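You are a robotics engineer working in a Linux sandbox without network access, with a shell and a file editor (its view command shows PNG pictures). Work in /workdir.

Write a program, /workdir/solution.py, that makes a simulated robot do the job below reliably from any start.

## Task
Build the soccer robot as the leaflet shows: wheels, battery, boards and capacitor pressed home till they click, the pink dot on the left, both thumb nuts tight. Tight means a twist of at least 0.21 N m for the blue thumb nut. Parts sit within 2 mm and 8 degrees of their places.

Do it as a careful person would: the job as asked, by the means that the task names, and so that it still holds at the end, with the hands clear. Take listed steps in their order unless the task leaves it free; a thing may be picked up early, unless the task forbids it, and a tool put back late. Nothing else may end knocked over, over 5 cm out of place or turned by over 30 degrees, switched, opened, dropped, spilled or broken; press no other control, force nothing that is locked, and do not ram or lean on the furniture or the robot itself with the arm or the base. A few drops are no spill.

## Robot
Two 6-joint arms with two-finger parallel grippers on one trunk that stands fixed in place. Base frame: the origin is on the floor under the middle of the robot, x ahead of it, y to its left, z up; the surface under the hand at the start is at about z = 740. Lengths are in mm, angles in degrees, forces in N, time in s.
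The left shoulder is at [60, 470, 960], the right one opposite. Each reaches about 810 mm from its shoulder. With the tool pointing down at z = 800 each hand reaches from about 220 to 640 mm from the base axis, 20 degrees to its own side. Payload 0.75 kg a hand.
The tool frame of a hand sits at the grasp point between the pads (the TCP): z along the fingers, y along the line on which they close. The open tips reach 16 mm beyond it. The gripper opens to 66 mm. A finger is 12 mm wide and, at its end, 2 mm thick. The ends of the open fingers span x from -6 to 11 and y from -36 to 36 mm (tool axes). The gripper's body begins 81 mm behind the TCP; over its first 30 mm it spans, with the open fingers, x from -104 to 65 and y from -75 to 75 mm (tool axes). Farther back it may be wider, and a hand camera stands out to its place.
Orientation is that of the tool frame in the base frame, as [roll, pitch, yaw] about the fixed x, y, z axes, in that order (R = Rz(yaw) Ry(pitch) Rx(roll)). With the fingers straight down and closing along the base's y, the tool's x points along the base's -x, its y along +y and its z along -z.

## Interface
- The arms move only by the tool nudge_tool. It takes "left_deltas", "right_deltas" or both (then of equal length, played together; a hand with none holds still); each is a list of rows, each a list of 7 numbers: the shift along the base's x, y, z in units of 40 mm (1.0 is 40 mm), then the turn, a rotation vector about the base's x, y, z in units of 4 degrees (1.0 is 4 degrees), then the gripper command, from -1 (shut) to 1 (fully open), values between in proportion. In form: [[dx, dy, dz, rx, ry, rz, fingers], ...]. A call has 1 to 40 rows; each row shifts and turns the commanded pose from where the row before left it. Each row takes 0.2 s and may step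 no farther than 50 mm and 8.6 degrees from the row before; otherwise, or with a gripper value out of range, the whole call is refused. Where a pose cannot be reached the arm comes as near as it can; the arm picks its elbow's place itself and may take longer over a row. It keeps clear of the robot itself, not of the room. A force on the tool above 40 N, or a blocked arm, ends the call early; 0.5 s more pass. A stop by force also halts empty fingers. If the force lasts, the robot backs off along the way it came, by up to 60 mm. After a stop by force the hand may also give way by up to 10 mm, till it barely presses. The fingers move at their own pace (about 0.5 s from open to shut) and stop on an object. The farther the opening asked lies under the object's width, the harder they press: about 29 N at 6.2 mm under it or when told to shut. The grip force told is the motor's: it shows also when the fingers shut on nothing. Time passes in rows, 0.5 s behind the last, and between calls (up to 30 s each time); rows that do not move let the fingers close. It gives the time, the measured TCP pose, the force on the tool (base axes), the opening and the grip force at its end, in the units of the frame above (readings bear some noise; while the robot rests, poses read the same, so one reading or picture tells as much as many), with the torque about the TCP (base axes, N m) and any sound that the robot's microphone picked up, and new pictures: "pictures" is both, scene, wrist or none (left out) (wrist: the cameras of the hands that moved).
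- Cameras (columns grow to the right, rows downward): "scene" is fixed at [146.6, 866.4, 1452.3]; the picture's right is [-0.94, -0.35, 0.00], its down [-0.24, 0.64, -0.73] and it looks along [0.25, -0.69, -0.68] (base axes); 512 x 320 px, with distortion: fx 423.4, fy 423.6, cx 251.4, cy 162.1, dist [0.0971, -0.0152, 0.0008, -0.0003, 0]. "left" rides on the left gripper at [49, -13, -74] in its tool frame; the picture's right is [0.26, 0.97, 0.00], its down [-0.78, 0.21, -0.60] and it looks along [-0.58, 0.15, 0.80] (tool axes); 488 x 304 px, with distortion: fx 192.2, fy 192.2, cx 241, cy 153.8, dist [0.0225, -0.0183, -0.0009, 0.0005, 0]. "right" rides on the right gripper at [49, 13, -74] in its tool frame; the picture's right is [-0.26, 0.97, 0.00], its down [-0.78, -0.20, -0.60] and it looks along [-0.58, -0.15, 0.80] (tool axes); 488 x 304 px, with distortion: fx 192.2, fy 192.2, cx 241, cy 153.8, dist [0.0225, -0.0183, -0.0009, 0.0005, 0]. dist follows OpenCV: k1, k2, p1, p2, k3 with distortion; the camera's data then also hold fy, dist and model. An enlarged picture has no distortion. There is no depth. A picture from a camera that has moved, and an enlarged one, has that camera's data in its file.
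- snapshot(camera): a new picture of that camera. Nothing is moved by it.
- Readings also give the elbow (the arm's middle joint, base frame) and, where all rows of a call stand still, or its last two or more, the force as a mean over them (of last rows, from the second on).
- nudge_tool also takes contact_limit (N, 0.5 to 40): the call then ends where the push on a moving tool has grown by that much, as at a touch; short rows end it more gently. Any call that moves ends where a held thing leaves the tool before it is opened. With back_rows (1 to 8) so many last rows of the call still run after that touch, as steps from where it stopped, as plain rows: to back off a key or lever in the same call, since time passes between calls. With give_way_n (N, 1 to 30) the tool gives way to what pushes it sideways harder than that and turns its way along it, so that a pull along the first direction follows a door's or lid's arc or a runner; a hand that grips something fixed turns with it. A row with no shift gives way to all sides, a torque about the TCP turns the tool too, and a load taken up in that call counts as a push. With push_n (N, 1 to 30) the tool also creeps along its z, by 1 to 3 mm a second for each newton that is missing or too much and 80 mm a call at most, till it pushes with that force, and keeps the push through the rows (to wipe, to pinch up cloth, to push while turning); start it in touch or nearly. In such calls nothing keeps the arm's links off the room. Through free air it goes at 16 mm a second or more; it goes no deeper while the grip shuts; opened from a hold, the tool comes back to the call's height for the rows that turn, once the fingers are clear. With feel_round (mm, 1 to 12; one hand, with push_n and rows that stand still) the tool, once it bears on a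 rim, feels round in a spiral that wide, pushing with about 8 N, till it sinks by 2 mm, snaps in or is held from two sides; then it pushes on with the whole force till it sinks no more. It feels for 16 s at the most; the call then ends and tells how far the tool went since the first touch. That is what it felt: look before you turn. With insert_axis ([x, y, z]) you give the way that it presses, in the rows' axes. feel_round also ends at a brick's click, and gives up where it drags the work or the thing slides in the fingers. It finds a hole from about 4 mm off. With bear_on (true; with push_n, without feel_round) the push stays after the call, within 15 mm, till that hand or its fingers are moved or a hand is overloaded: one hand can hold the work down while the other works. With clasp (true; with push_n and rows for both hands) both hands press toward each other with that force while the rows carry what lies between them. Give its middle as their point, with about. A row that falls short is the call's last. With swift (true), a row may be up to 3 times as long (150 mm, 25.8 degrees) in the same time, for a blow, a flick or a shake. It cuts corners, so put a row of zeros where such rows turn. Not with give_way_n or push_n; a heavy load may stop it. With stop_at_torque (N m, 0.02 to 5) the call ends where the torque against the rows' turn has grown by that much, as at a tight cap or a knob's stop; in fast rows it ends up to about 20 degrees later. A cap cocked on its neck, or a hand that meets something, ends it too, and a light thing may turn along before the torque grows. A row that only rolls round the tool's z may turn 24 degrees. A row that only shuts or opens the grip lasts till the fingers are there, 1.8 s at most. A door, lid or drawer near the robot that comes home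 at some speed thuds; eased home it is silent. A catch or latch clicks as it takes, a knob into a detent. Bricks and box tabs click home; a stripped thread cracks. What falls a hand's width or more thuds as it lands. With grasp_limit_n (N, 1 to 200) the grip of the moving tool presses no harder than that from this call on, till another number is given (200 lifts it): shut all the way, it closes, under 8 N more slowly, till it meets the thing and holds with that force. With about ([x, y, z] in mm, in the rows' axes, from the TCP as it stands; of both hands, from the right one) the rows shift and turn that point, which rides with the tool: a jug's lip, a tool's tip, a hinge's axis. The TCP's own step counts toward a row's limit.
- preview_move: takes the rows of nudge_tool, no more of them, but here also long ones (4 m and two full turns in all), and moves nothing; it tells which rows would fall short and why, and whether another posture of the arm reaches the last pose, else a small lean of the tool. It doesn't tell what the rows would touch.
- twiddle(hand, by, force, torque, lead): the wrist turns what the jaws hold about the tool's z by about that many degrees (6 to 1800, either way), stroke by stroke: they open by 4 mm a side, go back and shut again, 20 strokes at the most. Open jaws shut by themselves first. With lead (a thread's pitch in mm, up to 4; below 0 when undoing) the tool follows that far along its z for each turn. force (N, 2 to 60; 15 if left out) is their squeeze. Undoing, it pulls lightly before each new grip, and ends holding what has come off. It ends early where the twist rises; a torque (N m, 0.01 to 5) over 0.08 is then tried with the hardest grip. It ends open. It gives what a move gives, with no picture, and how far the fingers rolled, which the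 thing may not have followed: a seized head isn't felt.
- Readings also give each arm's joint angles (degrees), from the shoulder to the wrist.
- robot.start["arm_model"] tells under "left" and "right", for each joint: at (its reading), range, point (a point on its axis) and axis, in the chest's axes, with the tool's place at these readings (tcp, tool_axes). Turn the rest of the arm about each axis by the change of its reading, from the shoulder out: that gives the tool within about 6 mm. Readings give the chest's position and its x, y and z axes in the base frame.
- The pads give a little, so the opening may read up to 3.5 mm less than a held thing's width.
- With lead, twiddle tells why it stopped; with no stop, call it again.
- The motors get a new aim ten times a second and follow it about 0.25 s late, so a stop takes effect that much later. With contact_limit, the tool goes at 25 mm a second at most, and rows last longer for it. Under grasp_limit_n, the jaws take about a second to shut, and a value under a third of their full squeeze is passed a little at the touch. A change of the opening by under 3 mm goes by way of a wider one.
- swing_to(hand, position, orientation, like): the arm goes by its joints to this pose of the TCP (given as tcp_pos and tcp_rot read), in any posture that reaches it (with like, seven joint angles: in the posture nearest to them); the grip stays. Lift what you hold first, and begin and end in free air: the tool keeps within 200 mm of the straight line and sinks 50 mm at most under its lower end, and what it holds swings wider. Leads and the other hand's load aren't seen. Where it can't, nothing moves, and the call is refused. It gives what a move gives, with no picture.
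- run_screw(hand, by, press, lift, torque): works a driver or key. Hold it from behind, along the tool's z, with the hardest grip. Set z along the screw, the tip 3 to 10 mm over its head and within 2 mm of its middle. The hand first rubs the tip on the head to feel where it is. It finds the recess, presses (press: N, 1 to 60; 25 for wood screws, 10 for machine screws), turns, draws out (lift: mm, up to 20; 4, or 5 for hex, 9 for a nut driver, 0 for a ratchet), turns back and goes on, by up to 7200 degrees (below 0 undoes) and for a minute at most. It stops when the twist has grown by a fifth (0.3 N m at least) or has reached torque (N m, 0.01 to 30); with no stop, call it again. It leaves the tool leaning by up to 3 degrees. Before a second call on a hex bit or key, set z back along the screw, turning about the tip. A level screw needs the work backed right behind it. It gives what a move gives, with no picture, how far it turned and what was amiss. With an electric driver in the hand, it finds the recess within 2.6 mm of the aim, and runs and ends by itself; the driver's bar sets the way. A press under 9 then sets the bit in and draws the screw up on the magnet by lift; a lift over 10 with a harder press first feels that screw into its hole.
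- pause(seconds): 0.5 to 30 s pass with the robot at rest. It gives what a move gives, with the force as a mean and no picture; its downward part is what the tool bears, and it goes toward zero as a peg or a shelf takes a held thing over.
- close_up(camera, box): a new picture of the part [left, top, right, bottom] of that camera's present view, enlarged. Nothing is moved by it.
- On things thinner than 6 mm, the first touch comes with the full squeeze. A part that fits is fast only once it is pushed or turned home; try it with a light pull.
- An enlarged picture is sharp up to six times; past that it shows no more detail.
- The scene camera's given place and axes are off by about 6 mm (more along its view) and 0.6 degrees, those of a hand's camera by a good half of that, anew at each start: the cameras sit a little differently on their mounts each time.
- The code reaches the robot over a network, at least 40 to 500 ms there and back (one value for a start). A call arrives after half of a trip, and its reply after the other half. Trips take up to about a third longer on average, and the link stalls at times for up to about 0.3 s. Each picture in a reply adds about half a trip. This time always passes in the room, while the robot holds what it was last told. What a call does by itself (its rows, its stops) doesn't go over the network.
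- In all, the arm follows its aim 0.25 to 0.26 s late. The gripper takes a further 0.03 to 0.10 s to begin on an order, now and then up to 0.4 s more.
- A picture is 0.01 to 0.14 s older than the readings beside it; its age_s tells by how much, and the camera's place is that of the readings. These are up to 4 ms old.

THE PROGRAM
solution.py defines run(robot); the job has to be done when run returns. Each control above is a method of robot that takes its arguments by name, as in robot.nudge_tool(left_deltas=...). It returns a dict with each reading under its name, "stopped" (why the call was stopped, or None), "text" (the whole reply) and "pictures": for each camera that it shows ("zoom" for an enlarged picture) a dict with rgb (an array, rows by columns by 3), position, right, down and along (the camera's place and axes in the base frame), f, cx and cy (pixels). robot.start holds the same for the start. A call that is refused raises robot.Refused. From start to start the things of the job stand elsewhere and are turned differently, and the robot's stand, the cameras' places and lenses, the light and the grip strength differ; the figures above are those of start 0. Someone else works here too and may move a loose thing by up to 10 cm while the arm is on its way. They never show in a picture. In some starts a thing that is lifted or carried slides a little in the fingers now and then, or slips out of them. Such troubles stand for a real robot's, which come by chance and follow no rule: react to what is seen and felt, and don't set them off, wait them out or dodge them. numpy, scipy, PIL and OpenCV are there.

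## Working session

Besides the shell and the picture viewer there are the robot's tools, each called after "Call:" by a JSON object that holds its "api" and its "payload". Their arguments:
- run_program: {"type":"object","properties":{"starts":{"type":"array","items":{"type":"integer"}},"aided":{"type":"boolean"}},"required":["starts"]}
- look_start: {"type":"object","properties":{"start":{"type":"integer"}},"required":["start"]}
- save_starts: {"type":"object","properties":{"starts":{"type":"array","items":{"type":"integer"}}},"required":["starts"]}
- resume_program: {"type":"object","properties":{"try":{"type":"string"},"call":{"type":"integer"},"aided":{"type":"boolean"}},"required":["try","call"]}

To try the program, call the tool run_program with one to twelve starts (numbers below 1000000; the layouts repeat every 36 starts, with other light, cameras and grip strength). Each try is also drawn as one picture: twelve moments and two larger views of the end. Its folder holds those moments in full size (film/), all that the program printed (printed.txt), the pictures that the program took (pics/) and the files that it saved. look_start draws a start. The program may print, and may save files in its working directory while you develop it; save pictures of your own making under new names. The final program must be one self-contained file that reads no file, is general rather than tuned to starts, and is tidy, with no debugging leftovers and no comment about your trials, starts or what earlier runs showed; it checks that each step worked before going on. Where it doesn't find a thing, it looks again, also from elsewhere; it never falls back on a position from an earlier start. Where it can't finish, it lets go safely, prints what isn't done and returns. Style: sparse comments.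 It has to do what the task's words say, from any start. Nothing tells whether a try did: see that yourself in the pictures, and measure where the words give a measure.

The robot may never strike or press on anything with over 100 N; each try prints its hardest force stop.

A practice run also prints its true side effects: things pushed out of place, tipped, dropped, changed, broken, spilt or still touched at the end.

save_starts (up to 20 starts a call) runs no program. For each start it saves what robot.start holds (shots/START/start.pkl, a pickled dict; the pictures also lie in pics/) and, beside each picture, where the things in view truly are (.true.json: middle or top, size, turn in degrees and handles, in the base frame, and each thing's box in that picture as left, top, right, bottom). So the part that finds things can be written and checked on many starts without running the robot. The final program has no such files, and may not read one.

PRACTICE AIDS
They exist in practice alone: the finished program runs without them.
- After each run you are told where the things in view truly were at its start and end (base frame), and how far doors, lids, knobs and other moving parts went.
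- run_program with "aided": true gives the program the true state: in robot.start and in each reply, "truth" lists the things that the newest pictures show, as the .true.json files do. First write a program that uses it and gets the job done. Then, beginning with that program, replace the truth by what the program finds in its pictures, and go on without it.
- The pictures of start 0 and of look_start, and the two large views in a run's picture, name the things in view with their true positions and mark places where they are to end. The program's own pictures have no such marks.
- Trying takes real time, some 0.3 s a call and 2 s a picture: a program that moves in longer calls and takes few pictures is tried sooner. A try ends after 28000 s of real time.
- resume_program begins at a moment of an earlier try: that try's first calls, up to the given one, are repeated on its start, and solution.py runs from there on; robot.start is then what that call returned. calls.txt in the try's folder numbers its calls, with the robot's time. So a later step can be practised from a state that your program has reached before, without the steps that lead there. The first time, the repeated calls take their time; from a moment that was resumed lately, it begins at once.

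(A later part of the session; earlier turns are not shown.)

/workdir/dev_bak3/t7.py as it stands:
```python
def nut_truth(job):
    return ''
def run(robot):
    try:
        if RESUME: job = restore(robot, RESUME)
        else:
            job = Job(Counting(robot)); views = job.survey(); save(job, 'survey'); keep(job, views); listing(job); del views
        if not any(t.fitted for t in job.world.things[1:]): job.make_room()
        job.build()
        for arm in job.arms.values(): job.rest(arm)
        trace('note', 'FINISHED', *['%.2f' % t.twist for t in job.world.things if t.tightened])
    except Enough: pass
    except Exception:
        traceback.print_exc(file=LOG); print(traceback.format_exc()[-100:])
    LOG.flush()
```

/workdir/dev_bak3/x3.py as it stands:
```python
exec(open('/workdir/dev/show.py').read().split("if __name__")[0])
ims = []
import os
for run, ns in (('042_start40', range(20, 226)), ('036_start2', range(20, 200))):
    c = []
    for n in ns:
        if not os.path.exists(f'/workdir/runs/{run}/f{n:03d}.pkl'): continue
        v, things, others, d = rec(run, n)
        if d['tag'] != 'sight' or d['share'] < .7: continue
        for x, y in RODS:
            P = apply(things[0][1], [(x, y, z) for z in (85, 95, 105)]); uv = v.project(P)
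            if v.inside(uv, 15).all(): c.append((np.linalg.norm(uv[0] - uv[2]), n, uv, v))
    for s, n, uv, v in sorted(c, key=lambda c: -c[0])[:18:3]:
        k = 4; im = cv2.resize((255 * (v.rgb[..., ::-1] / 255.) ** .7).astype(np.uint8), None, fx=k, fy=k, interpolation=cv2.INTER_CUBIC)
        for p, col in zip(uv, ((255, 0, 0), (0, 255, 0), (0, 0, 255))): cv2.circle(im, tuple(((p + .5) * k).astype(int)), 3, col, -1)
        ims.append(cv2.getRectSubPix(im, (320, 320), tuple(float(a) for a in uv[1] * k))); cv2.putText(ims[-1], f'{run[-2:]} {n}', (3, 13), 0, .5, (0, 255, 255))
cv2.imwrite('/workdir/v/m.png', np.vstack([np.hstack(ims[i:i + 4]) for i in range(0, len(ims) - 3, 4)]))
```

```bash
cd /workdir; sed -n 331,640p dev/job.py
```

```text
        view.on_table = False
        self.feel(giver, view)
        T = giver.T @ inv(giver.hold.grip)
        for distance, slack in ((22, (3, 3, 3, 1.2, 1.2, 1.2)), (0, (1.2, 1.2, 1.2, 1, 1, 1))):
            view = taker.look(box_round(thing, T, 20))
            view.on_table = False
            hand = fingers_shape(round(giver.width, 1))
            others = [(s, U) for s, U in self.scenery(view, thing) if s is not hand or U is view.tool]
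            found, share, cov = locate(view, thing.kind.shape, T, others, slack, 12, [(hand, giver.hold.grip)], good=0.6)
            trace('meet', view, [(thing.kind.shape, found), (hand, found @ giver.hold.grip)], others, share, found, T, cov)
            if share > 0.4:
                T = found
            taker.grip = opened(taker_hold.width) / 33 - 1
            taker.line(back(T @ taker_hold.grip, distance), pace=10)
            self.check(taker)
        taker.settle(T @ taker_hold.grip, 1.5, tries=2)
        taker.fingers(0)
        trace('note', 'taken', taker.width, taker_hold.width, taker.miss(T @ taker_hold.grip))
        if abs(taker.width - taker_hold.width + 1.5) > 4.5:
            raise Trouble('the %s did not change hands' % thing.kind.name)
        giver.fingers(opened(giver.hold.width, 9))
        taker.held, taker.hold, giver.held = thing, thing.failed.pop(), None
        giver.line(back(giver.T, STANDOFF), pace=10)
        self.rest(giver)
        view = taker.look(box_round(thing, taker.T @ inv(taker_hold.grip), 6))
        view.on_table = False
        self.feel(taker, view)

    # ---- putting

    def promise(self, arm, T, camera, doubt):
        """The covariance that is left of doubt about the held part at T once it and the assembly have been seen from there."""
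        part, centre = (arm.held.kind.shape, T), apply(T, arm.held.kind.shape.mid)
        view = View(dict(rgb=np.zeros((304, 488, 3)), f=500, cx=244, cy=402, position=camera[:3, 3],
                         **dict(zip(('right', 'down', 'along'), camera[:3, :3].T))))
        built = [t for t in self.world.things if t.fitted]
        scene = [part, (gripper(arm.side, round(arm.width)), T @ arm.hold.grip), *((t.kind.shape, t.T) for t in built)]
        cov = bias(view, centre)
        for group in ([0], [k for k, t in enumerate(built, 2) if t.kind.name in ('chassis', 'deck')]):
            H = np.eye(6) / 400
            for k in group:
                e = Edges(view, *scene[k], scene[:k] + scene[k + 1:], 8, 60)
                if len(e.P) > 5:
                    W, _, across = e.place(scene[k][1])
                    J = edge_rows(view, W, across, centre)
                    H = H + 0.5 * J.T @ (J * e.weight[:, None])
            cov = cov + np.linalg.inv(H)
        return np.linalg.inv(np.linalg.inv(doubt) + np.linalg.inv(cov))

    def lookouts(self, arm, seat, goal, doubt):
        """Poses of the free hand from which its camera sees what the hand's own cannot, the best first."""
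        kind, watcher, entry = arm.held.kind, arm.partner, pose(goal.way * (goal.stroke + 12)) @ seat
        point = apply(entry, kind.shape.mid) - goal.way * (kind.lead + 60 * (kind.name == 'deck'))
        tip = carried(np.eye(3), -goal.way * kind.lead)
        tip = np.vstack([(np.eye(3) - 0.8 * np.outer(goal.way, goal.way)) @ tip[:3],
                         max(0.15, kind.shape.radius / 80 - 0.5) * (np.eye(3) - kind.round * np.outer(seat[:3, 2], seat[:3, 2])) @ tip[3:]])
        postures = [ik(arm.side, U) for U in (arm.T, seat @ arm.hold.grip, back(seat @ arm.hold.grip, STANDOFF))]
        spots = [(cost + distance / 120, V, sight * distance) for distance in np.add((190, 245, 300), max(kind.shape.radius - 35, 0))
                 for cost, _, V, sight in self.viewpoints(point, (35, 50, 62), distance)]
        options = []
        for cost, V, sight in sorted(spots, key=lambda s: s[0]):
            if options and cost + 2.5 > min(o[0] for o in options):
                break
            q = ik(watcher.side, V)
            if all(unit(sight) @ unit(o[2]) < 0.98 for o in options) and all(arms_gap(watcher.side, q, arm.side, r) > 27 for r in postures) and limb_gap(
                    arm.side, postures[0], np.linspace(point - sight, point, 12)) > 15:
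                options.append((cost + 5 * np.sqrt(np.trace(tip @ self.promise(arm, entry, V @ watcher.camera, doubt) @ tip.T)), V, sight, cost))
        trace('note', 'watch', len(options), np.sqrt(np.trace(tip @ doubt @ tip.T)), *[(round(o[3], 1), round((o[0] - o[3]) / 5, 1), o[2].round()) for o in sorted(options, key=lambda o: o[0])[:1]])
        return [o[1] for o in sorted(options, key=lambda o: o[0])]

    def watch(self, arm, seat, goal, fixes):
        """Bring the free hand's camera to bear on the seat as well, if there is a way."""
        for V in self.lookouts(arm, seat, goal, self.aim_at(arm, seat, goal, fixes)[2])[:3]:
            try:
                self.travel(arm.partner, V)
            except Trouble:
                continue
            arm.partner.send([arm.partner.cmd])
            fixes[arm.partner] = EYE, None
            return

    def glimpse(self, arm, eye, seat, fixes):
        """A picture of the held part and its seat, and the covariance (about the part) with which this eye knows the chassis, or None."""
        thing, T = arm.held, arm.T @ inv(arm.hold.grip)
        centre = apply(T, thing.kind.shape.mid)
        view = eye.look(np.vstack([box_round(thing, T, 5), box_round(thing, seat, 38)]))
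        fix, cov = self.sight(view, fixes[eye][0])
        if fix is not None:
            fixes[eye] = fix, cov
        elif fixes[eye][1] is None:
            return view, None
        else:
            cov = fixes[eye][1] + spread((.5, .5, .5, .2, .2, .3))
        lever = carried(np.eye(3), centre - self.world.chassis.centre)
        return view, 2 * lever @ cov @ lever.T + bias(view, centre)

    def aim_at(self, arm, seat, goal, fixes):
        """Look at the part and its seat with the cameras in fixes. Gives the tool's pose at the seat, the part's leading point and the covariance."""
        kind, way, watcher = arm.held.kind, goal.way, arm.partner
        known = list(fixes.values())
        view, own = self.glimpse(arm, arm, seat, fixes)
        in_hand = 2 * self.feel(arm, view, fixes[arm][0])
        doubt = in_hand + (spread((2, 2, 2, .6, .6, 1)) if own is None else own)
        tool = inv(fixes[arm][0]) @ arm.T
        T = tool @ inv(arm.hold.grip)
        view, other = self.glimpse(arm, watcher, seat, fixes) if watcher in fixes else (None, None)
        if watcher in fixes and all(a is b for a, b in zip(known, fixes.values())):
            if not self.just_found if own is None and other is None else kind.name == 'motor':
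                raise Shifted('the chassis is not where it was')
        if other is not None:
            fix = fixes[watcher][0]
            seen, share, cov = self.grope(arm, view, fix @ tool, fix, spread((2.5, 2.5, 2.5, 1, 1, 1)))
            centre, gain = apply(T, kind.shape.mid), np.linalg.inv(doubt + 2 * cov + other)
            news = misfit(kind, T, inv(fix) @ seen)
            if share > (0.45 if news @ gain @ news < 60 else 0.7):
                trace('note', 'news', news, news @ gain @ news, in_hand @ gain @ news)
                arm.hold = arm.hold._replace(grip=inv(nudged(T, in_hand @ gain @ news, centre)) @ tool)
                T, doubt = nudged(T, doubt @ gain @ news, centre), doubt - doubt @ gain @ doubt
        height = np.clip(-misfit(kind, T, seat)[:3] @ way, 0, goal.stroke)
        miss = misfit(kind, T, pose(way * height) @ seat)
        trace('note', 'aim', miss, np.sqrt(np.diag(doubt)))
        G = pose(-way * height) @ nudged(arm.T, miss, apply(arm.T @ inv(arm.hold.grip), kind.shape.mid))
        return G, apply(inv(arm.hold.grip), kind.shape.mid) - kind.lead * way @ arm.T[:3, :3], doubt

    def approach(self, arm, seat, goal, fixes):
        """Bring the part just before its seat, in one direction, so that the joints' friction does not turn round."""
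        way, aside = goal.way, np.zeros(3)
        for attempt in range(3):
            for height in (12, 6, 2.5):
                if height > 3:
                    G, lead, _ = self.aim_at(arm, seat, goal, fixes)
                arm.creep(pose(way * (goal.stroke + height) + aside) @ G, lead, way)
                self.check(arm)
                off = arm.miss(G, lead)[:3]
                left, off = -off @ way, off - way * (off @ way)
                aside = np.clip(aside + 0.35 * off * (height < 10), -1.5, 1.5)
                trace('note', 'near', left - goal.stroke, off, arm.miss(G, lead)[3:], arm.force)
                if left < goal.stroke + 3.5 and height < 10:
                    break
            if np.linalg.norm(off) < 1.4 + 0.4 * attempt or attempt == 2:
                return pose(aside) @ G, lead
            arm.line(pose(way * (goal.stroke + 19)) @ G, pace=8)

    def slide(self, arm, G, lead, goal, rocks=()):
        """Lead the part toward its seat, rocking it by these amounts where it catches."""
        name, way, rocks, idle, aside = arm.held.kind.name, goal.way, list(rocks), arm.force @ goal.way, np.zeros(3)
        lag, most = (3.5, 5) if name == 'wheel' else (4.5, 7)
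        left = aim = -arm.miss(G, lead)[:3] @ way
        while left > -1 and 'snap' not in arm.heard:
            step = 2.5 if left > goal.stroke - 8 or left < 8 or left - aim > 2 else min(9, left - 5)
            aim = max(min(aim, left) - step, left - max(step, lag), -4)
            arm.creep(pose(way * aim + aside) @ G, lead, way, free=False)
            was, left = left, -arm.miss(G, lead)[:3] @ way
            off = arm.miss(pose(way * left) @ G, lead)
            trace('note', 'down', aim, left, off, arm.force, arm.heard)
            self.check(arm)
            if name in CLICKS:
                if left < 2.5 and arm.force @ way > idle + 9:
                    return
                at_mouth = goal.stroke - 2.8 < left < goal.stroke + 2.5 and was - left < 1.5
                aside = np.clip(aside + 0.6 * off[:3], -2.5, 2.5) if at_mouth else aside / 2
            if was - left < 0.9 and (left - aim > lag - 1.3 or aim == -4):
                if arm.force @ way < idle + 2 and lag < most and aim > -4:
                    lag += 2
                    continue
                if left < (LET_GO['motor'] - 1 if name == 'motor' else 2.5) or not rocks:
                    return
                arm.rock(pose(way * aim + aside) @ G, lead, way, rocks.pop(0))
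                left = -arm.miss(G, lead)[:3] @ way
                trace('note', 'rocked', left, arm.miss(pose(way * left) @ G, lead), arm.force, arm.heard)
                self.check(arm)

    def release(self, arm):
        arm.relax()
        arm.fingers(opened(arm.hold.width, 5))
        arm.held = self.world.carried = None
        arm.line(back(arm.T, 30), pace=8, free=False)
        arm.grip = 1.
        arm.line(pose(Z * 15) @ back(arm.T, 20))

    def insert(self, arm, seat, goal, fixes):
        """Try to bring the held part home. Tells whether it is far enough in to be let go."""
        name, way, left = arm.held.kind.name, goal.way, np.inf
        G, lead = self.approach(arm, seat, goal, fixes)
        for rocks in ([1.3], [2.2], [1.5], []):
            self.slide(arm, G, lead, goal, rocks)
            if 'snap' in arm.heard:
                return True
            G, lead, _ = self.aim_at(arm, seat, goal, fixes)
            was, left = left, -arm.miss(G, lead)[:3] @ way
            trace('note', 'left', left, arm.miss(pose(way * left) @ G, lead), arm.force, arm.heard)
            if np.linalg.norm(arm.miss(G)[3:]) > 7:
                return left < LET_GO.get(name, 0)
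            if left < (goal.stroke - 5 if name in CLICKS else LET_GO[name] if name == 'motor' else 1.5) or left > was - 0.8:
                break
        if name not in CLICKS or left > goal.stroke - 4 or np.linalg.norm(np.cross(arm.miss(G, lead)[:3], way)) > 3.5:
            return left < LET_GO.get(name, 0)
        for force in range(6, 13 if name == 'wheel' else 25, 3):
            arm.push(G, -way * force, lead)
            trace('note', 'push', force, arm.miss(G, lead), arm.force, arm.heard, arm.reply['stopped'])
            self.check(arm)
            if 'snap' in arm.heard:
                return True
        arm.relax()
        return 'snap' in arm.heard

    def lead_in(self, arm, place, goal, fixes):
        """Make several tries at the seat, each aimed a little differently."""
        kind = arm.held.kind
        for twist, lift in ((0, 0.4), (4, 1.2), (-4, 0), (8, 0.8), (-8, 0))[:5 if kind.name == 'capacitor' else 3]:
            if np.linalg.norm(misfit(kind, inv(place.grip), inv(arm.hold.grip)) / (7, 7, 7, 12, 12, 12)) > 1:
                raise Trouble('the %s has moved between the fingers' % kind.name)
            if self.insert(arm, pose(Z * lift * (kind.name == 'wheel')) @ place.part @ spin(Z, twist * (kind.name == 'capacitor')), goal, fixes):
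                return
            self.withdraw(arm)
            if 'snap' in arm.heard:
                return
        raise Trouble('the %s does not go in' % kind.name)

    def put(self, arm, goal):
        thing, way, name = arm.held, goal.way, arm.held.kind.name
        place = min((Station(self.world, arm.side, thing, goal, arm.hold, askew).best(0) for askew in (False, True)), key=lambda h: h.cost)
        thing.failed.append(arm.hold)
        if not np.isfinite(place.cost):
            raise Trouble('the %s cannot be put on its place with this grip' % name)
        self.rest(arm.partner)
        poses = [pose(way * (goal.stroke + height)) @ place.part @ arm.hold.grip for height in (32, 21)]
        self.travel(arm, min(poses, key=lambda G: strain(ik(arm.side, G)) // 3 if np.isfinite(strain(ik(arm.side, G))) else np.inf))
        arm.heard = ''
        if not goal.final:
            self.feel(arm, arm.look(box_round(thing, arm.T @ inv(arm.hold.grip), 8)))
            G = place.part @ arm.hold.grip
            arm.line(pose(way * goal.stroke) @ G, pace=8)
            self.slide(arm, pose(-2 * way) @ G, np.zeros(3), goal)
            thing.T, thing.slack, thing.failed = place.part, (4, 4, 1.5, .5, .5, 5), []
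            return self.release(arm)
        above = pose(way * (goal.stroke + 21)) @ place.part
        arm.line(above @ arm.hold.grip, pace=8)
        self.check(arm)
        fixes = {arm: (EYE, None)}
        self.watch(arm, place.part, goal, fixes)
        arm.way_out = way, apply(above, thing.kind.shape.mid)
        try:
            self.lead_in(arm, place, goal, fixes)
        except Trouble:
            if arm.held:
                self.withdraw(arm)
            if not arm.held or 'snap' not in arm.heard:
                raise
        snapped, arm.way_out, self.just_found = 'snap' in arm.heard, None, False
        thing.T, thing.fitted = goal.T, True
        self.release(arm)
        self.verify(thing, goal, list(fixes)[::-1], snapped)

    def withdraw(self, arm):
        """Draw the held part straight back out of its seat, unless it clicks home as the strain goes."""
        way, clear = arm.way_out
        if arm.adrift:
            arm.relax()
        for most in (3, 200):
            gap = (clear - apply(arm.T @ inv(arm.hold.grip), arm.held.kind.shape.mid)) @ way
            if gap > 2 and 'snap' not in arm.heard:
                arm.line(pose(way * min(gap, most)) @ arm.T, pace=6, free=False)
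                self.check(arm)
        if arm.adrift and 'snap' not in arm.heard:
            arm.anchor()

    def measure(self, thing, first, within):
        """Where a fitted part truly is, from as many sides as it takes to know it that well; None if it is not seen."""
        T, cov, seen = thing.T, spread((2, 2, 3, 3, 3, 3)), False
        for view in itertools.chain(first, self.glances(thing.centre, thing.kind.shape.radius + 45, (45, 60), 230, 3)):
            fix, _ = self.sight(view, EYE, thing)
            if fix is not None:
                found, share, tight = self.find(view, thing, cov, 10, fix @ T, fix)
                if share > 0.5:
                    T, cov, seen = inv(fix) @ found, tight + spread([0.25] * 6), True
                    trace('note', 'after', misfit(thing.kind, thing.T, T), np.sqrt(np.diag(cov)))
                    if cov[2, 2] < within ** 2 and in_place(thing, T, within):
                        break
        return T if seen else None

    def verify(self, thing, goal, eyes, snapped):
        """Make sure that the part has stayed in its place; if not, count it as loose again."""
        name, within = thing.kind.name, 2 if snapped or thing.kind.name == 'nut' else 0.7
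        T = self.measure(thing, (eye.look(box_round(thing, margin=35)) for eye in eyes), within)
        if snapped if T is None else in_place(thing, T, within):
            return
        thing.fitted = False
        if T is None:
            self.world.lose(thing, thing.centre)
            raise Lost('the %s is not in its place' % name)
        thing.T, thing.slack, thing.exit = T, (2, 2, 2, 2, 2, 2), (goal.way, goal.stroke + 12)
        raise Trouble('the %s does not sit in its place' % name)

    # ---- getting on

    def back_off(self, arm):
        """Open the fingers and draw them away from whatever is between them."""
        arm.relax()
        arm.fingers(opened(max(arm.width, 33 * arm.grip + 25), 8), grasp_limit_n=200)
        arm.line(back(arm.T, 35), pace=8, free=False)
        arm.grip = 1.
        arm.line(pose(Z * 20) @ back(arm.T, 10), free=False)

    def recover(self, trouble):
        """Bring the hands back into free air after a step has failed."""
        trace('note', 'TROUBLE', trouble)
        for arm in sorted(self.arms.values(), key=lambda a: a.held is not None):
            try:
                if arm.held and arm.way_out:
```

```bash
cd /workdir; sed -n 641,920p dev/job.py; cat dev/x3.py dev/t7.py
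```

```text
                    self.withdraw(arm)
                elif not arm.held and (arm.grip < 1 or arm.reply['stopped']):
                    self.back_off(arm)
            except Trouble:
                arm.anchor()
            arm.way_out = None
        if isinstance(trouble, Shifted):
            self.relocate()

    def next_way(self, name):
        world = self.world
        arm = next((a for a in self.arms.values() if a.held), None)
        if arm:
            way = choose(world, [arm.held], world.goals(name), arm.hold) if arm.held.kind.name == name else NO_WAY
            return way if way.thing else set_down(world, arm.held, arm.hold)
        if not world.loose(name) and self.searches.count(name) < 5:
            self.searches.append(name)
            self.search(name)
        if not world.loose(name):
            raise Missing('the %s is nowhere to be seen' % name)
        for thing in world.loose(name):
            if not thing.studied and (name in SOCKETS or thing.surety < 0.62):
                self.study(thing)
        way = choose(world, world.loose(name), world.goals(name))
        if way.thing:
            return way
        wanted = np.array([t.centre for t in world.loose(name)] + [g.T[:3, 3] for g in world.goals(name)])
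        for thing in sorted((t for t in world.things if not t.fitted), key=lambda t: np.linalg.norm(wanted - t.centre, axis=1).min())[:4]:
            way = aside(world, thing)
            if way.thing:
                return way
        raise Missing('there is no way to fit the %s' % name)

    def carry_out(self, way):
        trace('note', 'WAY', way.thing.kind.name, way.hold.side, way.cost, way.goal and way.goal.final, way.taker and way.taker.side, way.hold.grip[:3, 2:].T.ravel())
        arm = self.arms[way.hold.side]
        if not arm.held:
            self.take(way.thing, way.hold)
            if way.goal and not way.goal.final:
                self.put(arm, way.goal)
        elif way.taker:
            self.hand_over(arm, way.taker)
        else:
            self.put(arm, way.goal)

    def persist(self, step, done, tries):
        """Repeat a step, recovering from what goes wrong in it, till it is done."""
        trouble = Trouble('it takes too many tries')
        for _ in range(tries):
            try:
                if done():
                    return
                step()
            except Missing:
                raise
            except self.troubles as error:
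                trouble = error
                with suppress(*self.troubles):
                    self.recover(error)
        if not done():
            raise trouble

    def advance(self):
        """Make one move toward the first step of the leaflet that is not done."""
        slack = [t for t in self.world.things if t.fitted and t.kind.name == 'nut' and not t.tightened]
        if slack and not self.world.carried:
            return self.tighten(slack[0])
        self.carry_out(self.next_way(next(name for name in STEPS if self.world.goals(name))))

    def undone(self):
        """What is still to be done, one entry for each part."""
        todo = ['fit the ' + name for name in STEPS for _ in (self.world.goals if self.world.chassis else goals_of)(name)]
        return todo + ['tighten the nut'] * (len(RODS) - sum(t.tightened for t in self.world.things))

    def build(self):
        while self.undone():
            left = len(self.undone())
            self.persist(self.advance, lambda: len(self.undone()) < left, 20)
            trace('step', self)

    def make_room(self):
        """Set aside the parts that the growing robot would run into or hem in."""
        world, todo = self.world, hemmed_in(self.world)
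        trace('note', 'HEMMED', *[(t.kind.name, t.centre) for t in todo])

        def step():
            if world.carried:
                return self.put_away()
            thing = todo.pop()
            way = aside(world, thing) if thing in world.things else NO_WAY
            if way.thing:
                self.carry_out(way)
        self.persist(step, lambda: not todo and not world.carried, 4 + len(todo))

    # ---- tightening

    def close_on(self, arm, nut, start, fix):
        """Look how high the nut stands and bring the open fingers round it. Gives its frame for this arm, and the new fix."""
        view = arm.look(box_round(nut, margin=40))
        fix = next(f for f in (self.sight(view, fix, nut)[0], fix) if f is not None)
        T, share, _ = self.find(view, nut, (1, 1, 2, .3, .3, .1), 4, fix @ nut.T, fix)
        if share < 0.4:
            T = fix @ nut.T
        nut.T = nut.T @ pose(Z * apply(inv(fix @ nut.T), T[:3, 3]))
        base = pose(T[:3, 3], nut.T[:3, :3])
        arm.settle(base @ start, 1.5, tries=1)
        if np.linalg.norm(arm.miss(base @ start)[:3]) > 3:
            trace('note', 'anchoring', arm.miss(base @ start))
            arm.anchor()
            arm.settle(base @ start, 1.5, tries=2)
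        return base, fix

    def wring(self, arm, base, start, span, idle):
        """Turn on in short steps. Gives the angle turned, the greatest twist and whether the pads rode over the nut's corners."""
        angle, widths, twists, slipped = 0, [arm.width], [0], False
        while angle < span and max(twists) < FIRM and arm.width > widths[0] - 1.6:
            angle += 7.5 if twists[-1] < SEATED else 3.75
            arm.follow([arm.aim(base @ spin(Z, -angle) @ start)], free=False)
            self.check(arm)
            twists.append(arm.reply[arm.side + '_ft_torque'][2] - idle)
            widths.append(arm.width)
            if max(twists) > SEATED and (arm.width > min(widths) + 0.5 or arm.width < widths[0] - 1.3):
                span, slipped = min(span, angle + 30), True
        trace('note', 'wrung', angle, np.ptp(widths), slipped, arm.reply[arm.side + '_grip_force'], (100 * np.array(twists)).round().astype(int))
        return angle, max(twists), slipped

    def tighten(self, nut):
        """Run the nut down its rod, stroke by stroke, and turn on till it holds against a good twist."""
        side, start, span = turning_stroke(self.world, nut)
        arm, fix, heights, idle, resisted = self.arms[side], EYE, [], [0.06], 0
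        trace('note', 'stroke', side, span, start[:3, 2])
        self.rest(arm.partner)
        arm.grip = opened(28, 10) / 33 - 1
        self.travel(arm, pose(Z * 25) @ nut.T @ start)
        arm.line(nut.T @ start, pace=6)
        while resisted < (3 if nut.twist > TIGHT + 0.05 else 6):
            base, fix = self.close_on(arm, nut, start, fix)
            heights.append(apply(inv(self.world.chassis.T), nut.T[:3, 3])[2] - NUT_SEAT)
            if len(heights) > 70 or not resisted and len(heights) * span > 1400 and heights[-1] > heights[-int(1400 / span)] - 1.2:
                nut.fitted, nut.exit = heights[-1] < 3, (Z, 24)
                raise Trouble('the nut does not run down its thread')
            before = arm.miss(base @ start)
            near = heights[-1] < 0.7 or nut.turned + span > FREE_RUN
            arm.fingers(0, grasp_limit_n=200 if near else 15)
            if abs(arm.width - 26.3) > 2.5:
                self.back_off(arm)
                self.verify(nut, Goal(nut.T, Z, 10), [arm], False)
                raise Trouble('the nut is not in the grip')
            nut.turned += span
            if near:
                angle, twist, slipped = self.wring(arm, base, start, span, np.median(idle))
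                nut.twist, resisted = max(nut.twist, twist), resisted + (1.5 if twist >= FIRM else slipped)
            else:
                angle = span
                arm.follow([arm.aim(base @ spin(Z, -a, -Z * a / 360) @ start) for a in np.arange(7.5, span + 1, 7.5)], free=False)
                nut.turned += FREE_RUN * bool(arm.reply['stopped'])
                self.check(arm)
                idle.append(np.clip(arm.reply[side + '_ft_torque'][2], 0.03, 0.2))
            trace('note', 'turned', '%.2f' % heights[-1], before, arm.force, arm.reply[side + '_ft_torque'], arm.width, nut_truth(self))
            arm.fingers(opened(28, 10), grasp_limit_n=200)
            arm.follow([arm.aim(base @ spin(Z, -a, -Z * angle / 360) @ start) for a in np.linspace(angle, 0, int(angle / 8) + 2)[1:]])
            self.check(arm)
        nut.tightened = True
        self.back_off(arm)

    # ---- getting to know the arms

    def view_pose(self, arm, point, yaw, tilt, roll, distance):
        """A tool pose that shows the point in the part of the picture that the fingers leave free."""
        out = point - SHOULDER[arm.side]
        R = turn(Z * (np.degrees(np.arctan2(out[1], out[0])) + yaw)) @ turn(-Y * tilt) @ DOWN @ turn(Z * roll)
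        return pose(point - R @ apply(arm.camera, unit((0, -0.5, 1)) * distance), R)

    def overview(self, side, spot):
        arm = self.arms[side]
        self.rest(arm.partner)
        arm.grip = 1.
        self.travel(arm, overview_pose(side, spot))
        arm.send([arm.cmd])
        if arm.mount is arm.nominal:
            view = View(self.robot.close_up(camera=side, box=[120, 60, 360, 210])['pictures']['zoom'], arm.nominal)
            view.on_table = False
            T, share, cov = fit([view], fingers_shape(arm.width), EYE, slack=(5, 5, 5, .35, .35, .35), reach=8)
            trace('mount', view, [(fingers_shape(arm.width), T)], [], share, T, EYE, cov)
            if share > 0.6:
                arm.mount = inv(T) @ arm.nominal
        return arm.panorama()

    def gauge(self, view, sights, guess, rough):
        """Add this sight of the chassis to those by which the arms' errors are known."""
        chassis, arm = self.world.chassis, view.arm
        others = [(fingers_shape(round(view.width, 1)), arm.place(view).tool)]
        T, share, cov = chassis.T, 0, None
        for a in (0, 6, -6, 12, -12) if rough else (0,):
            start = nudged(chassis.T, np.r_[0, 0, 0, 0, 0, a], chassis.centre)
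            T, share, cov = max((T, share, cov), fit([view], chassis.kind.shape, start, others, (20, 20, 20, 4, 4, 4), 8, 45), key=lambda f: f[1])
            if share > 0.7:
                break
        trace('calib', view, [(chassis.kind.shape, T)], others, share, T, chassis.T, spread((9,) * 6) if cov is None else cov)
        if share > 0.55:
            sights.append((arm, view.q, inv(view.T) @ T, cov))
            chassis.T = calibrate(list(self.arms.values()), sights, chassis.T, guess)

    def calibrate(self, views, first):
        chassis, sights = self.world.chassis, []
        guess = chassis.T = pose((*chassis.T[:2, 3], TABLE + PLATE), turn(Z * rotvec(chassis.T)[2]))
        self.gauge(first, sights, guess, True)
        for arm in sorted(self.arms.values(), key=lambda a: a is not first.arm):
            self.rest(arm.partner)
            for wish in ((0, 20, 0), (30, 40, 0), (0, 55, 30), (-30, 40, 0), (0, 25, -100), (0, 30, 140)):
                poses = (self.view_pose(arm, chassis.centre, wish[0] * f, wish[1] + more, wish[2], 270) for more in (0, 10, 20, 30) for f in (1, 0.6))
                G = next((G for G in poses if strain(ik(arm.side, G)) < 6), None)
                if G is not None:
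                    self.travel(arm, G)
                    arm.send([arm.cmd])
                    rough = sum(s[0] is arm for s in sights) < 2
                    self.gauge(arm.look(box_round(chassis, margin=25 if rough else 0)), sights, guess, rough)
            if sum(s[0] is arm for s in sights) < 2:
                raise Trouble('the %s camera does not make out the chassis' % arm.side)
        for view in views:
            if view is not first and tinted(view.arm.place(view), box_round(chassis), 'finger').sum() < 3:
                self.gauge(view, sights, guess, False)
        for view in views:
            view.arm.place(view)

    def survey(self):
        """Look the table over, learn the arms' errors from the chassis and find the parts."""
        world, views = self.world, []
        world.chassis, world.things = None, []
        for spots in (OVERVIEWS[:7], OVERVIEWS[7:]):
            views += [self.overview(side, spot) for side in SIDES for spot in spots]
            if world.chassis is None:
                first, T = spot_chassis(views)
                if first is None:
                    continue
                world.chassis = Thing(KINDS['chassis'], T)
                world.things, world.chassis.fitted = [world.chassis], True
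                self.calibrate(views, first)
                world.meeting_point = np.array([50 + 0.6 * world.chassis.T[0, 3], 0, 950.])
            world.things = [world.chassis]
            for name, (count, *_) in MARKS.items():
                world.things += detect(views, world.things, name, count)
            world.clutter, world.bare = carve(views, world.things)
            if not any(world.missing(name) for name in MARKS) and min(t.surety for t in world.things) > 0.57:
                break
        if world.chassis is None:
            raise Trouble('the chassis is nowhere to be seen')
        trace('surveyed', self, views)

    # ---- the whole job

    def work(self):
        self.persist(self.survey, lambda: len(self.world.bare) > 0, 3)
        self.make_room()
        self.build()

    def put_away(self):
        """Set down whatever a hand still holds."""
        for arm in self.arms.values():
            if arm.held:
                self.carry_out(set_down(self.world, arm.held, arm.hold))

    def finish(self):
        """Empty the hands and take them clear. Gives what is not done."""
        with suppress(*self.troubles):
            self.persist(self.put_away, lambda: not self.world.carried, 4)
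        for arm in 2 * list(self.arms.values()):
            with suppress(*self.troubles):
                self.rest(arm)
        return self.undone() + ['tighten the nut further' for t in self.world.things if t.tightened and t.twist < TIGHT]


def run(robot):
    job = Job(robot)
    try:
        job.work()
    except Exception as error:
        print('Stopped:', error)
    left = job.finish()
    print('Not done: ' + ', '.join(left) if left else 'The soccer robot is built.')
exec(open('/workdir/dev/sv.py').read())
def truth(n):
    import json
    for f in glob.glob(f'/workdir/shots/{n % 36}/pics/*scene.true.json') + glob.glob(f'/workdir/shots/{n}/pics/*scene.true.json'):
        return json.load(open(f))
for n in map(int, sys.argv[2:]):
    run = sys.argv[1]; t0 = time.process_time()
    views, C = load(n, run=run); w = world_of(f'{run}_start{n}')
    for t in w.things: t.failed = []
    old = w.things; w.things = [w.chassis]; s = ''
    for name, (count, *_) in MARKS.items():
        f = detect(views, w.things, name, count); w.things += f
        d = [min([np.linalg.norm(t.centre - o.centre) for o in old if o.kind is t.kind] + [999]) for t in f]
        s += ' %s %d/%d %s' % (name[:3], len(f), count, ','.join('%.2f' % t.surety + ('(%s)' % t.centre.round() if e > 6 else '') for t, e in zip(f, d)))
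    w.clutter, w.bare = carve(views, w.things)
    pickle.dump(w.__dict__ | dict(things=[(t.kind.name, t.T, t.fitted) for t in w.things], chassis=None), open(f'/workdir/v/w{n % 36}.pkl', 'wb'))
    print(n, s, 'cpu %.0f' % (time.process_time() - t0), flush=True)
def nut_truth(job):
    return ''
def run(robot):
    job = restore(robot, RESUME) if RESUME else Job(Counting(robot))
    try:
        if not RESUME: job.work()
        else:
            if not any(t.fitted for t in job.world.things[1:]): job.make_room()
            job.build()
    except Enough: LOG.flush(); return
    except Exception as e:
        traceback.print_exc(file=LOG); print(traceback.format_exc()[-100:])
        if not isinstance(e, Trouble):
            with suppress(OSError): open('/tmp/crash_%d' % time.time_ns(), 'w').close()
    with suppress(Enough):
        left = job.finish(); print(left, 'troubles', len(TROUBLES))
        trace('note', 'FINISHED', left, *['%.2f' % t.twist for t in job.world.things if t.tightened])
    LOG.flush()
```

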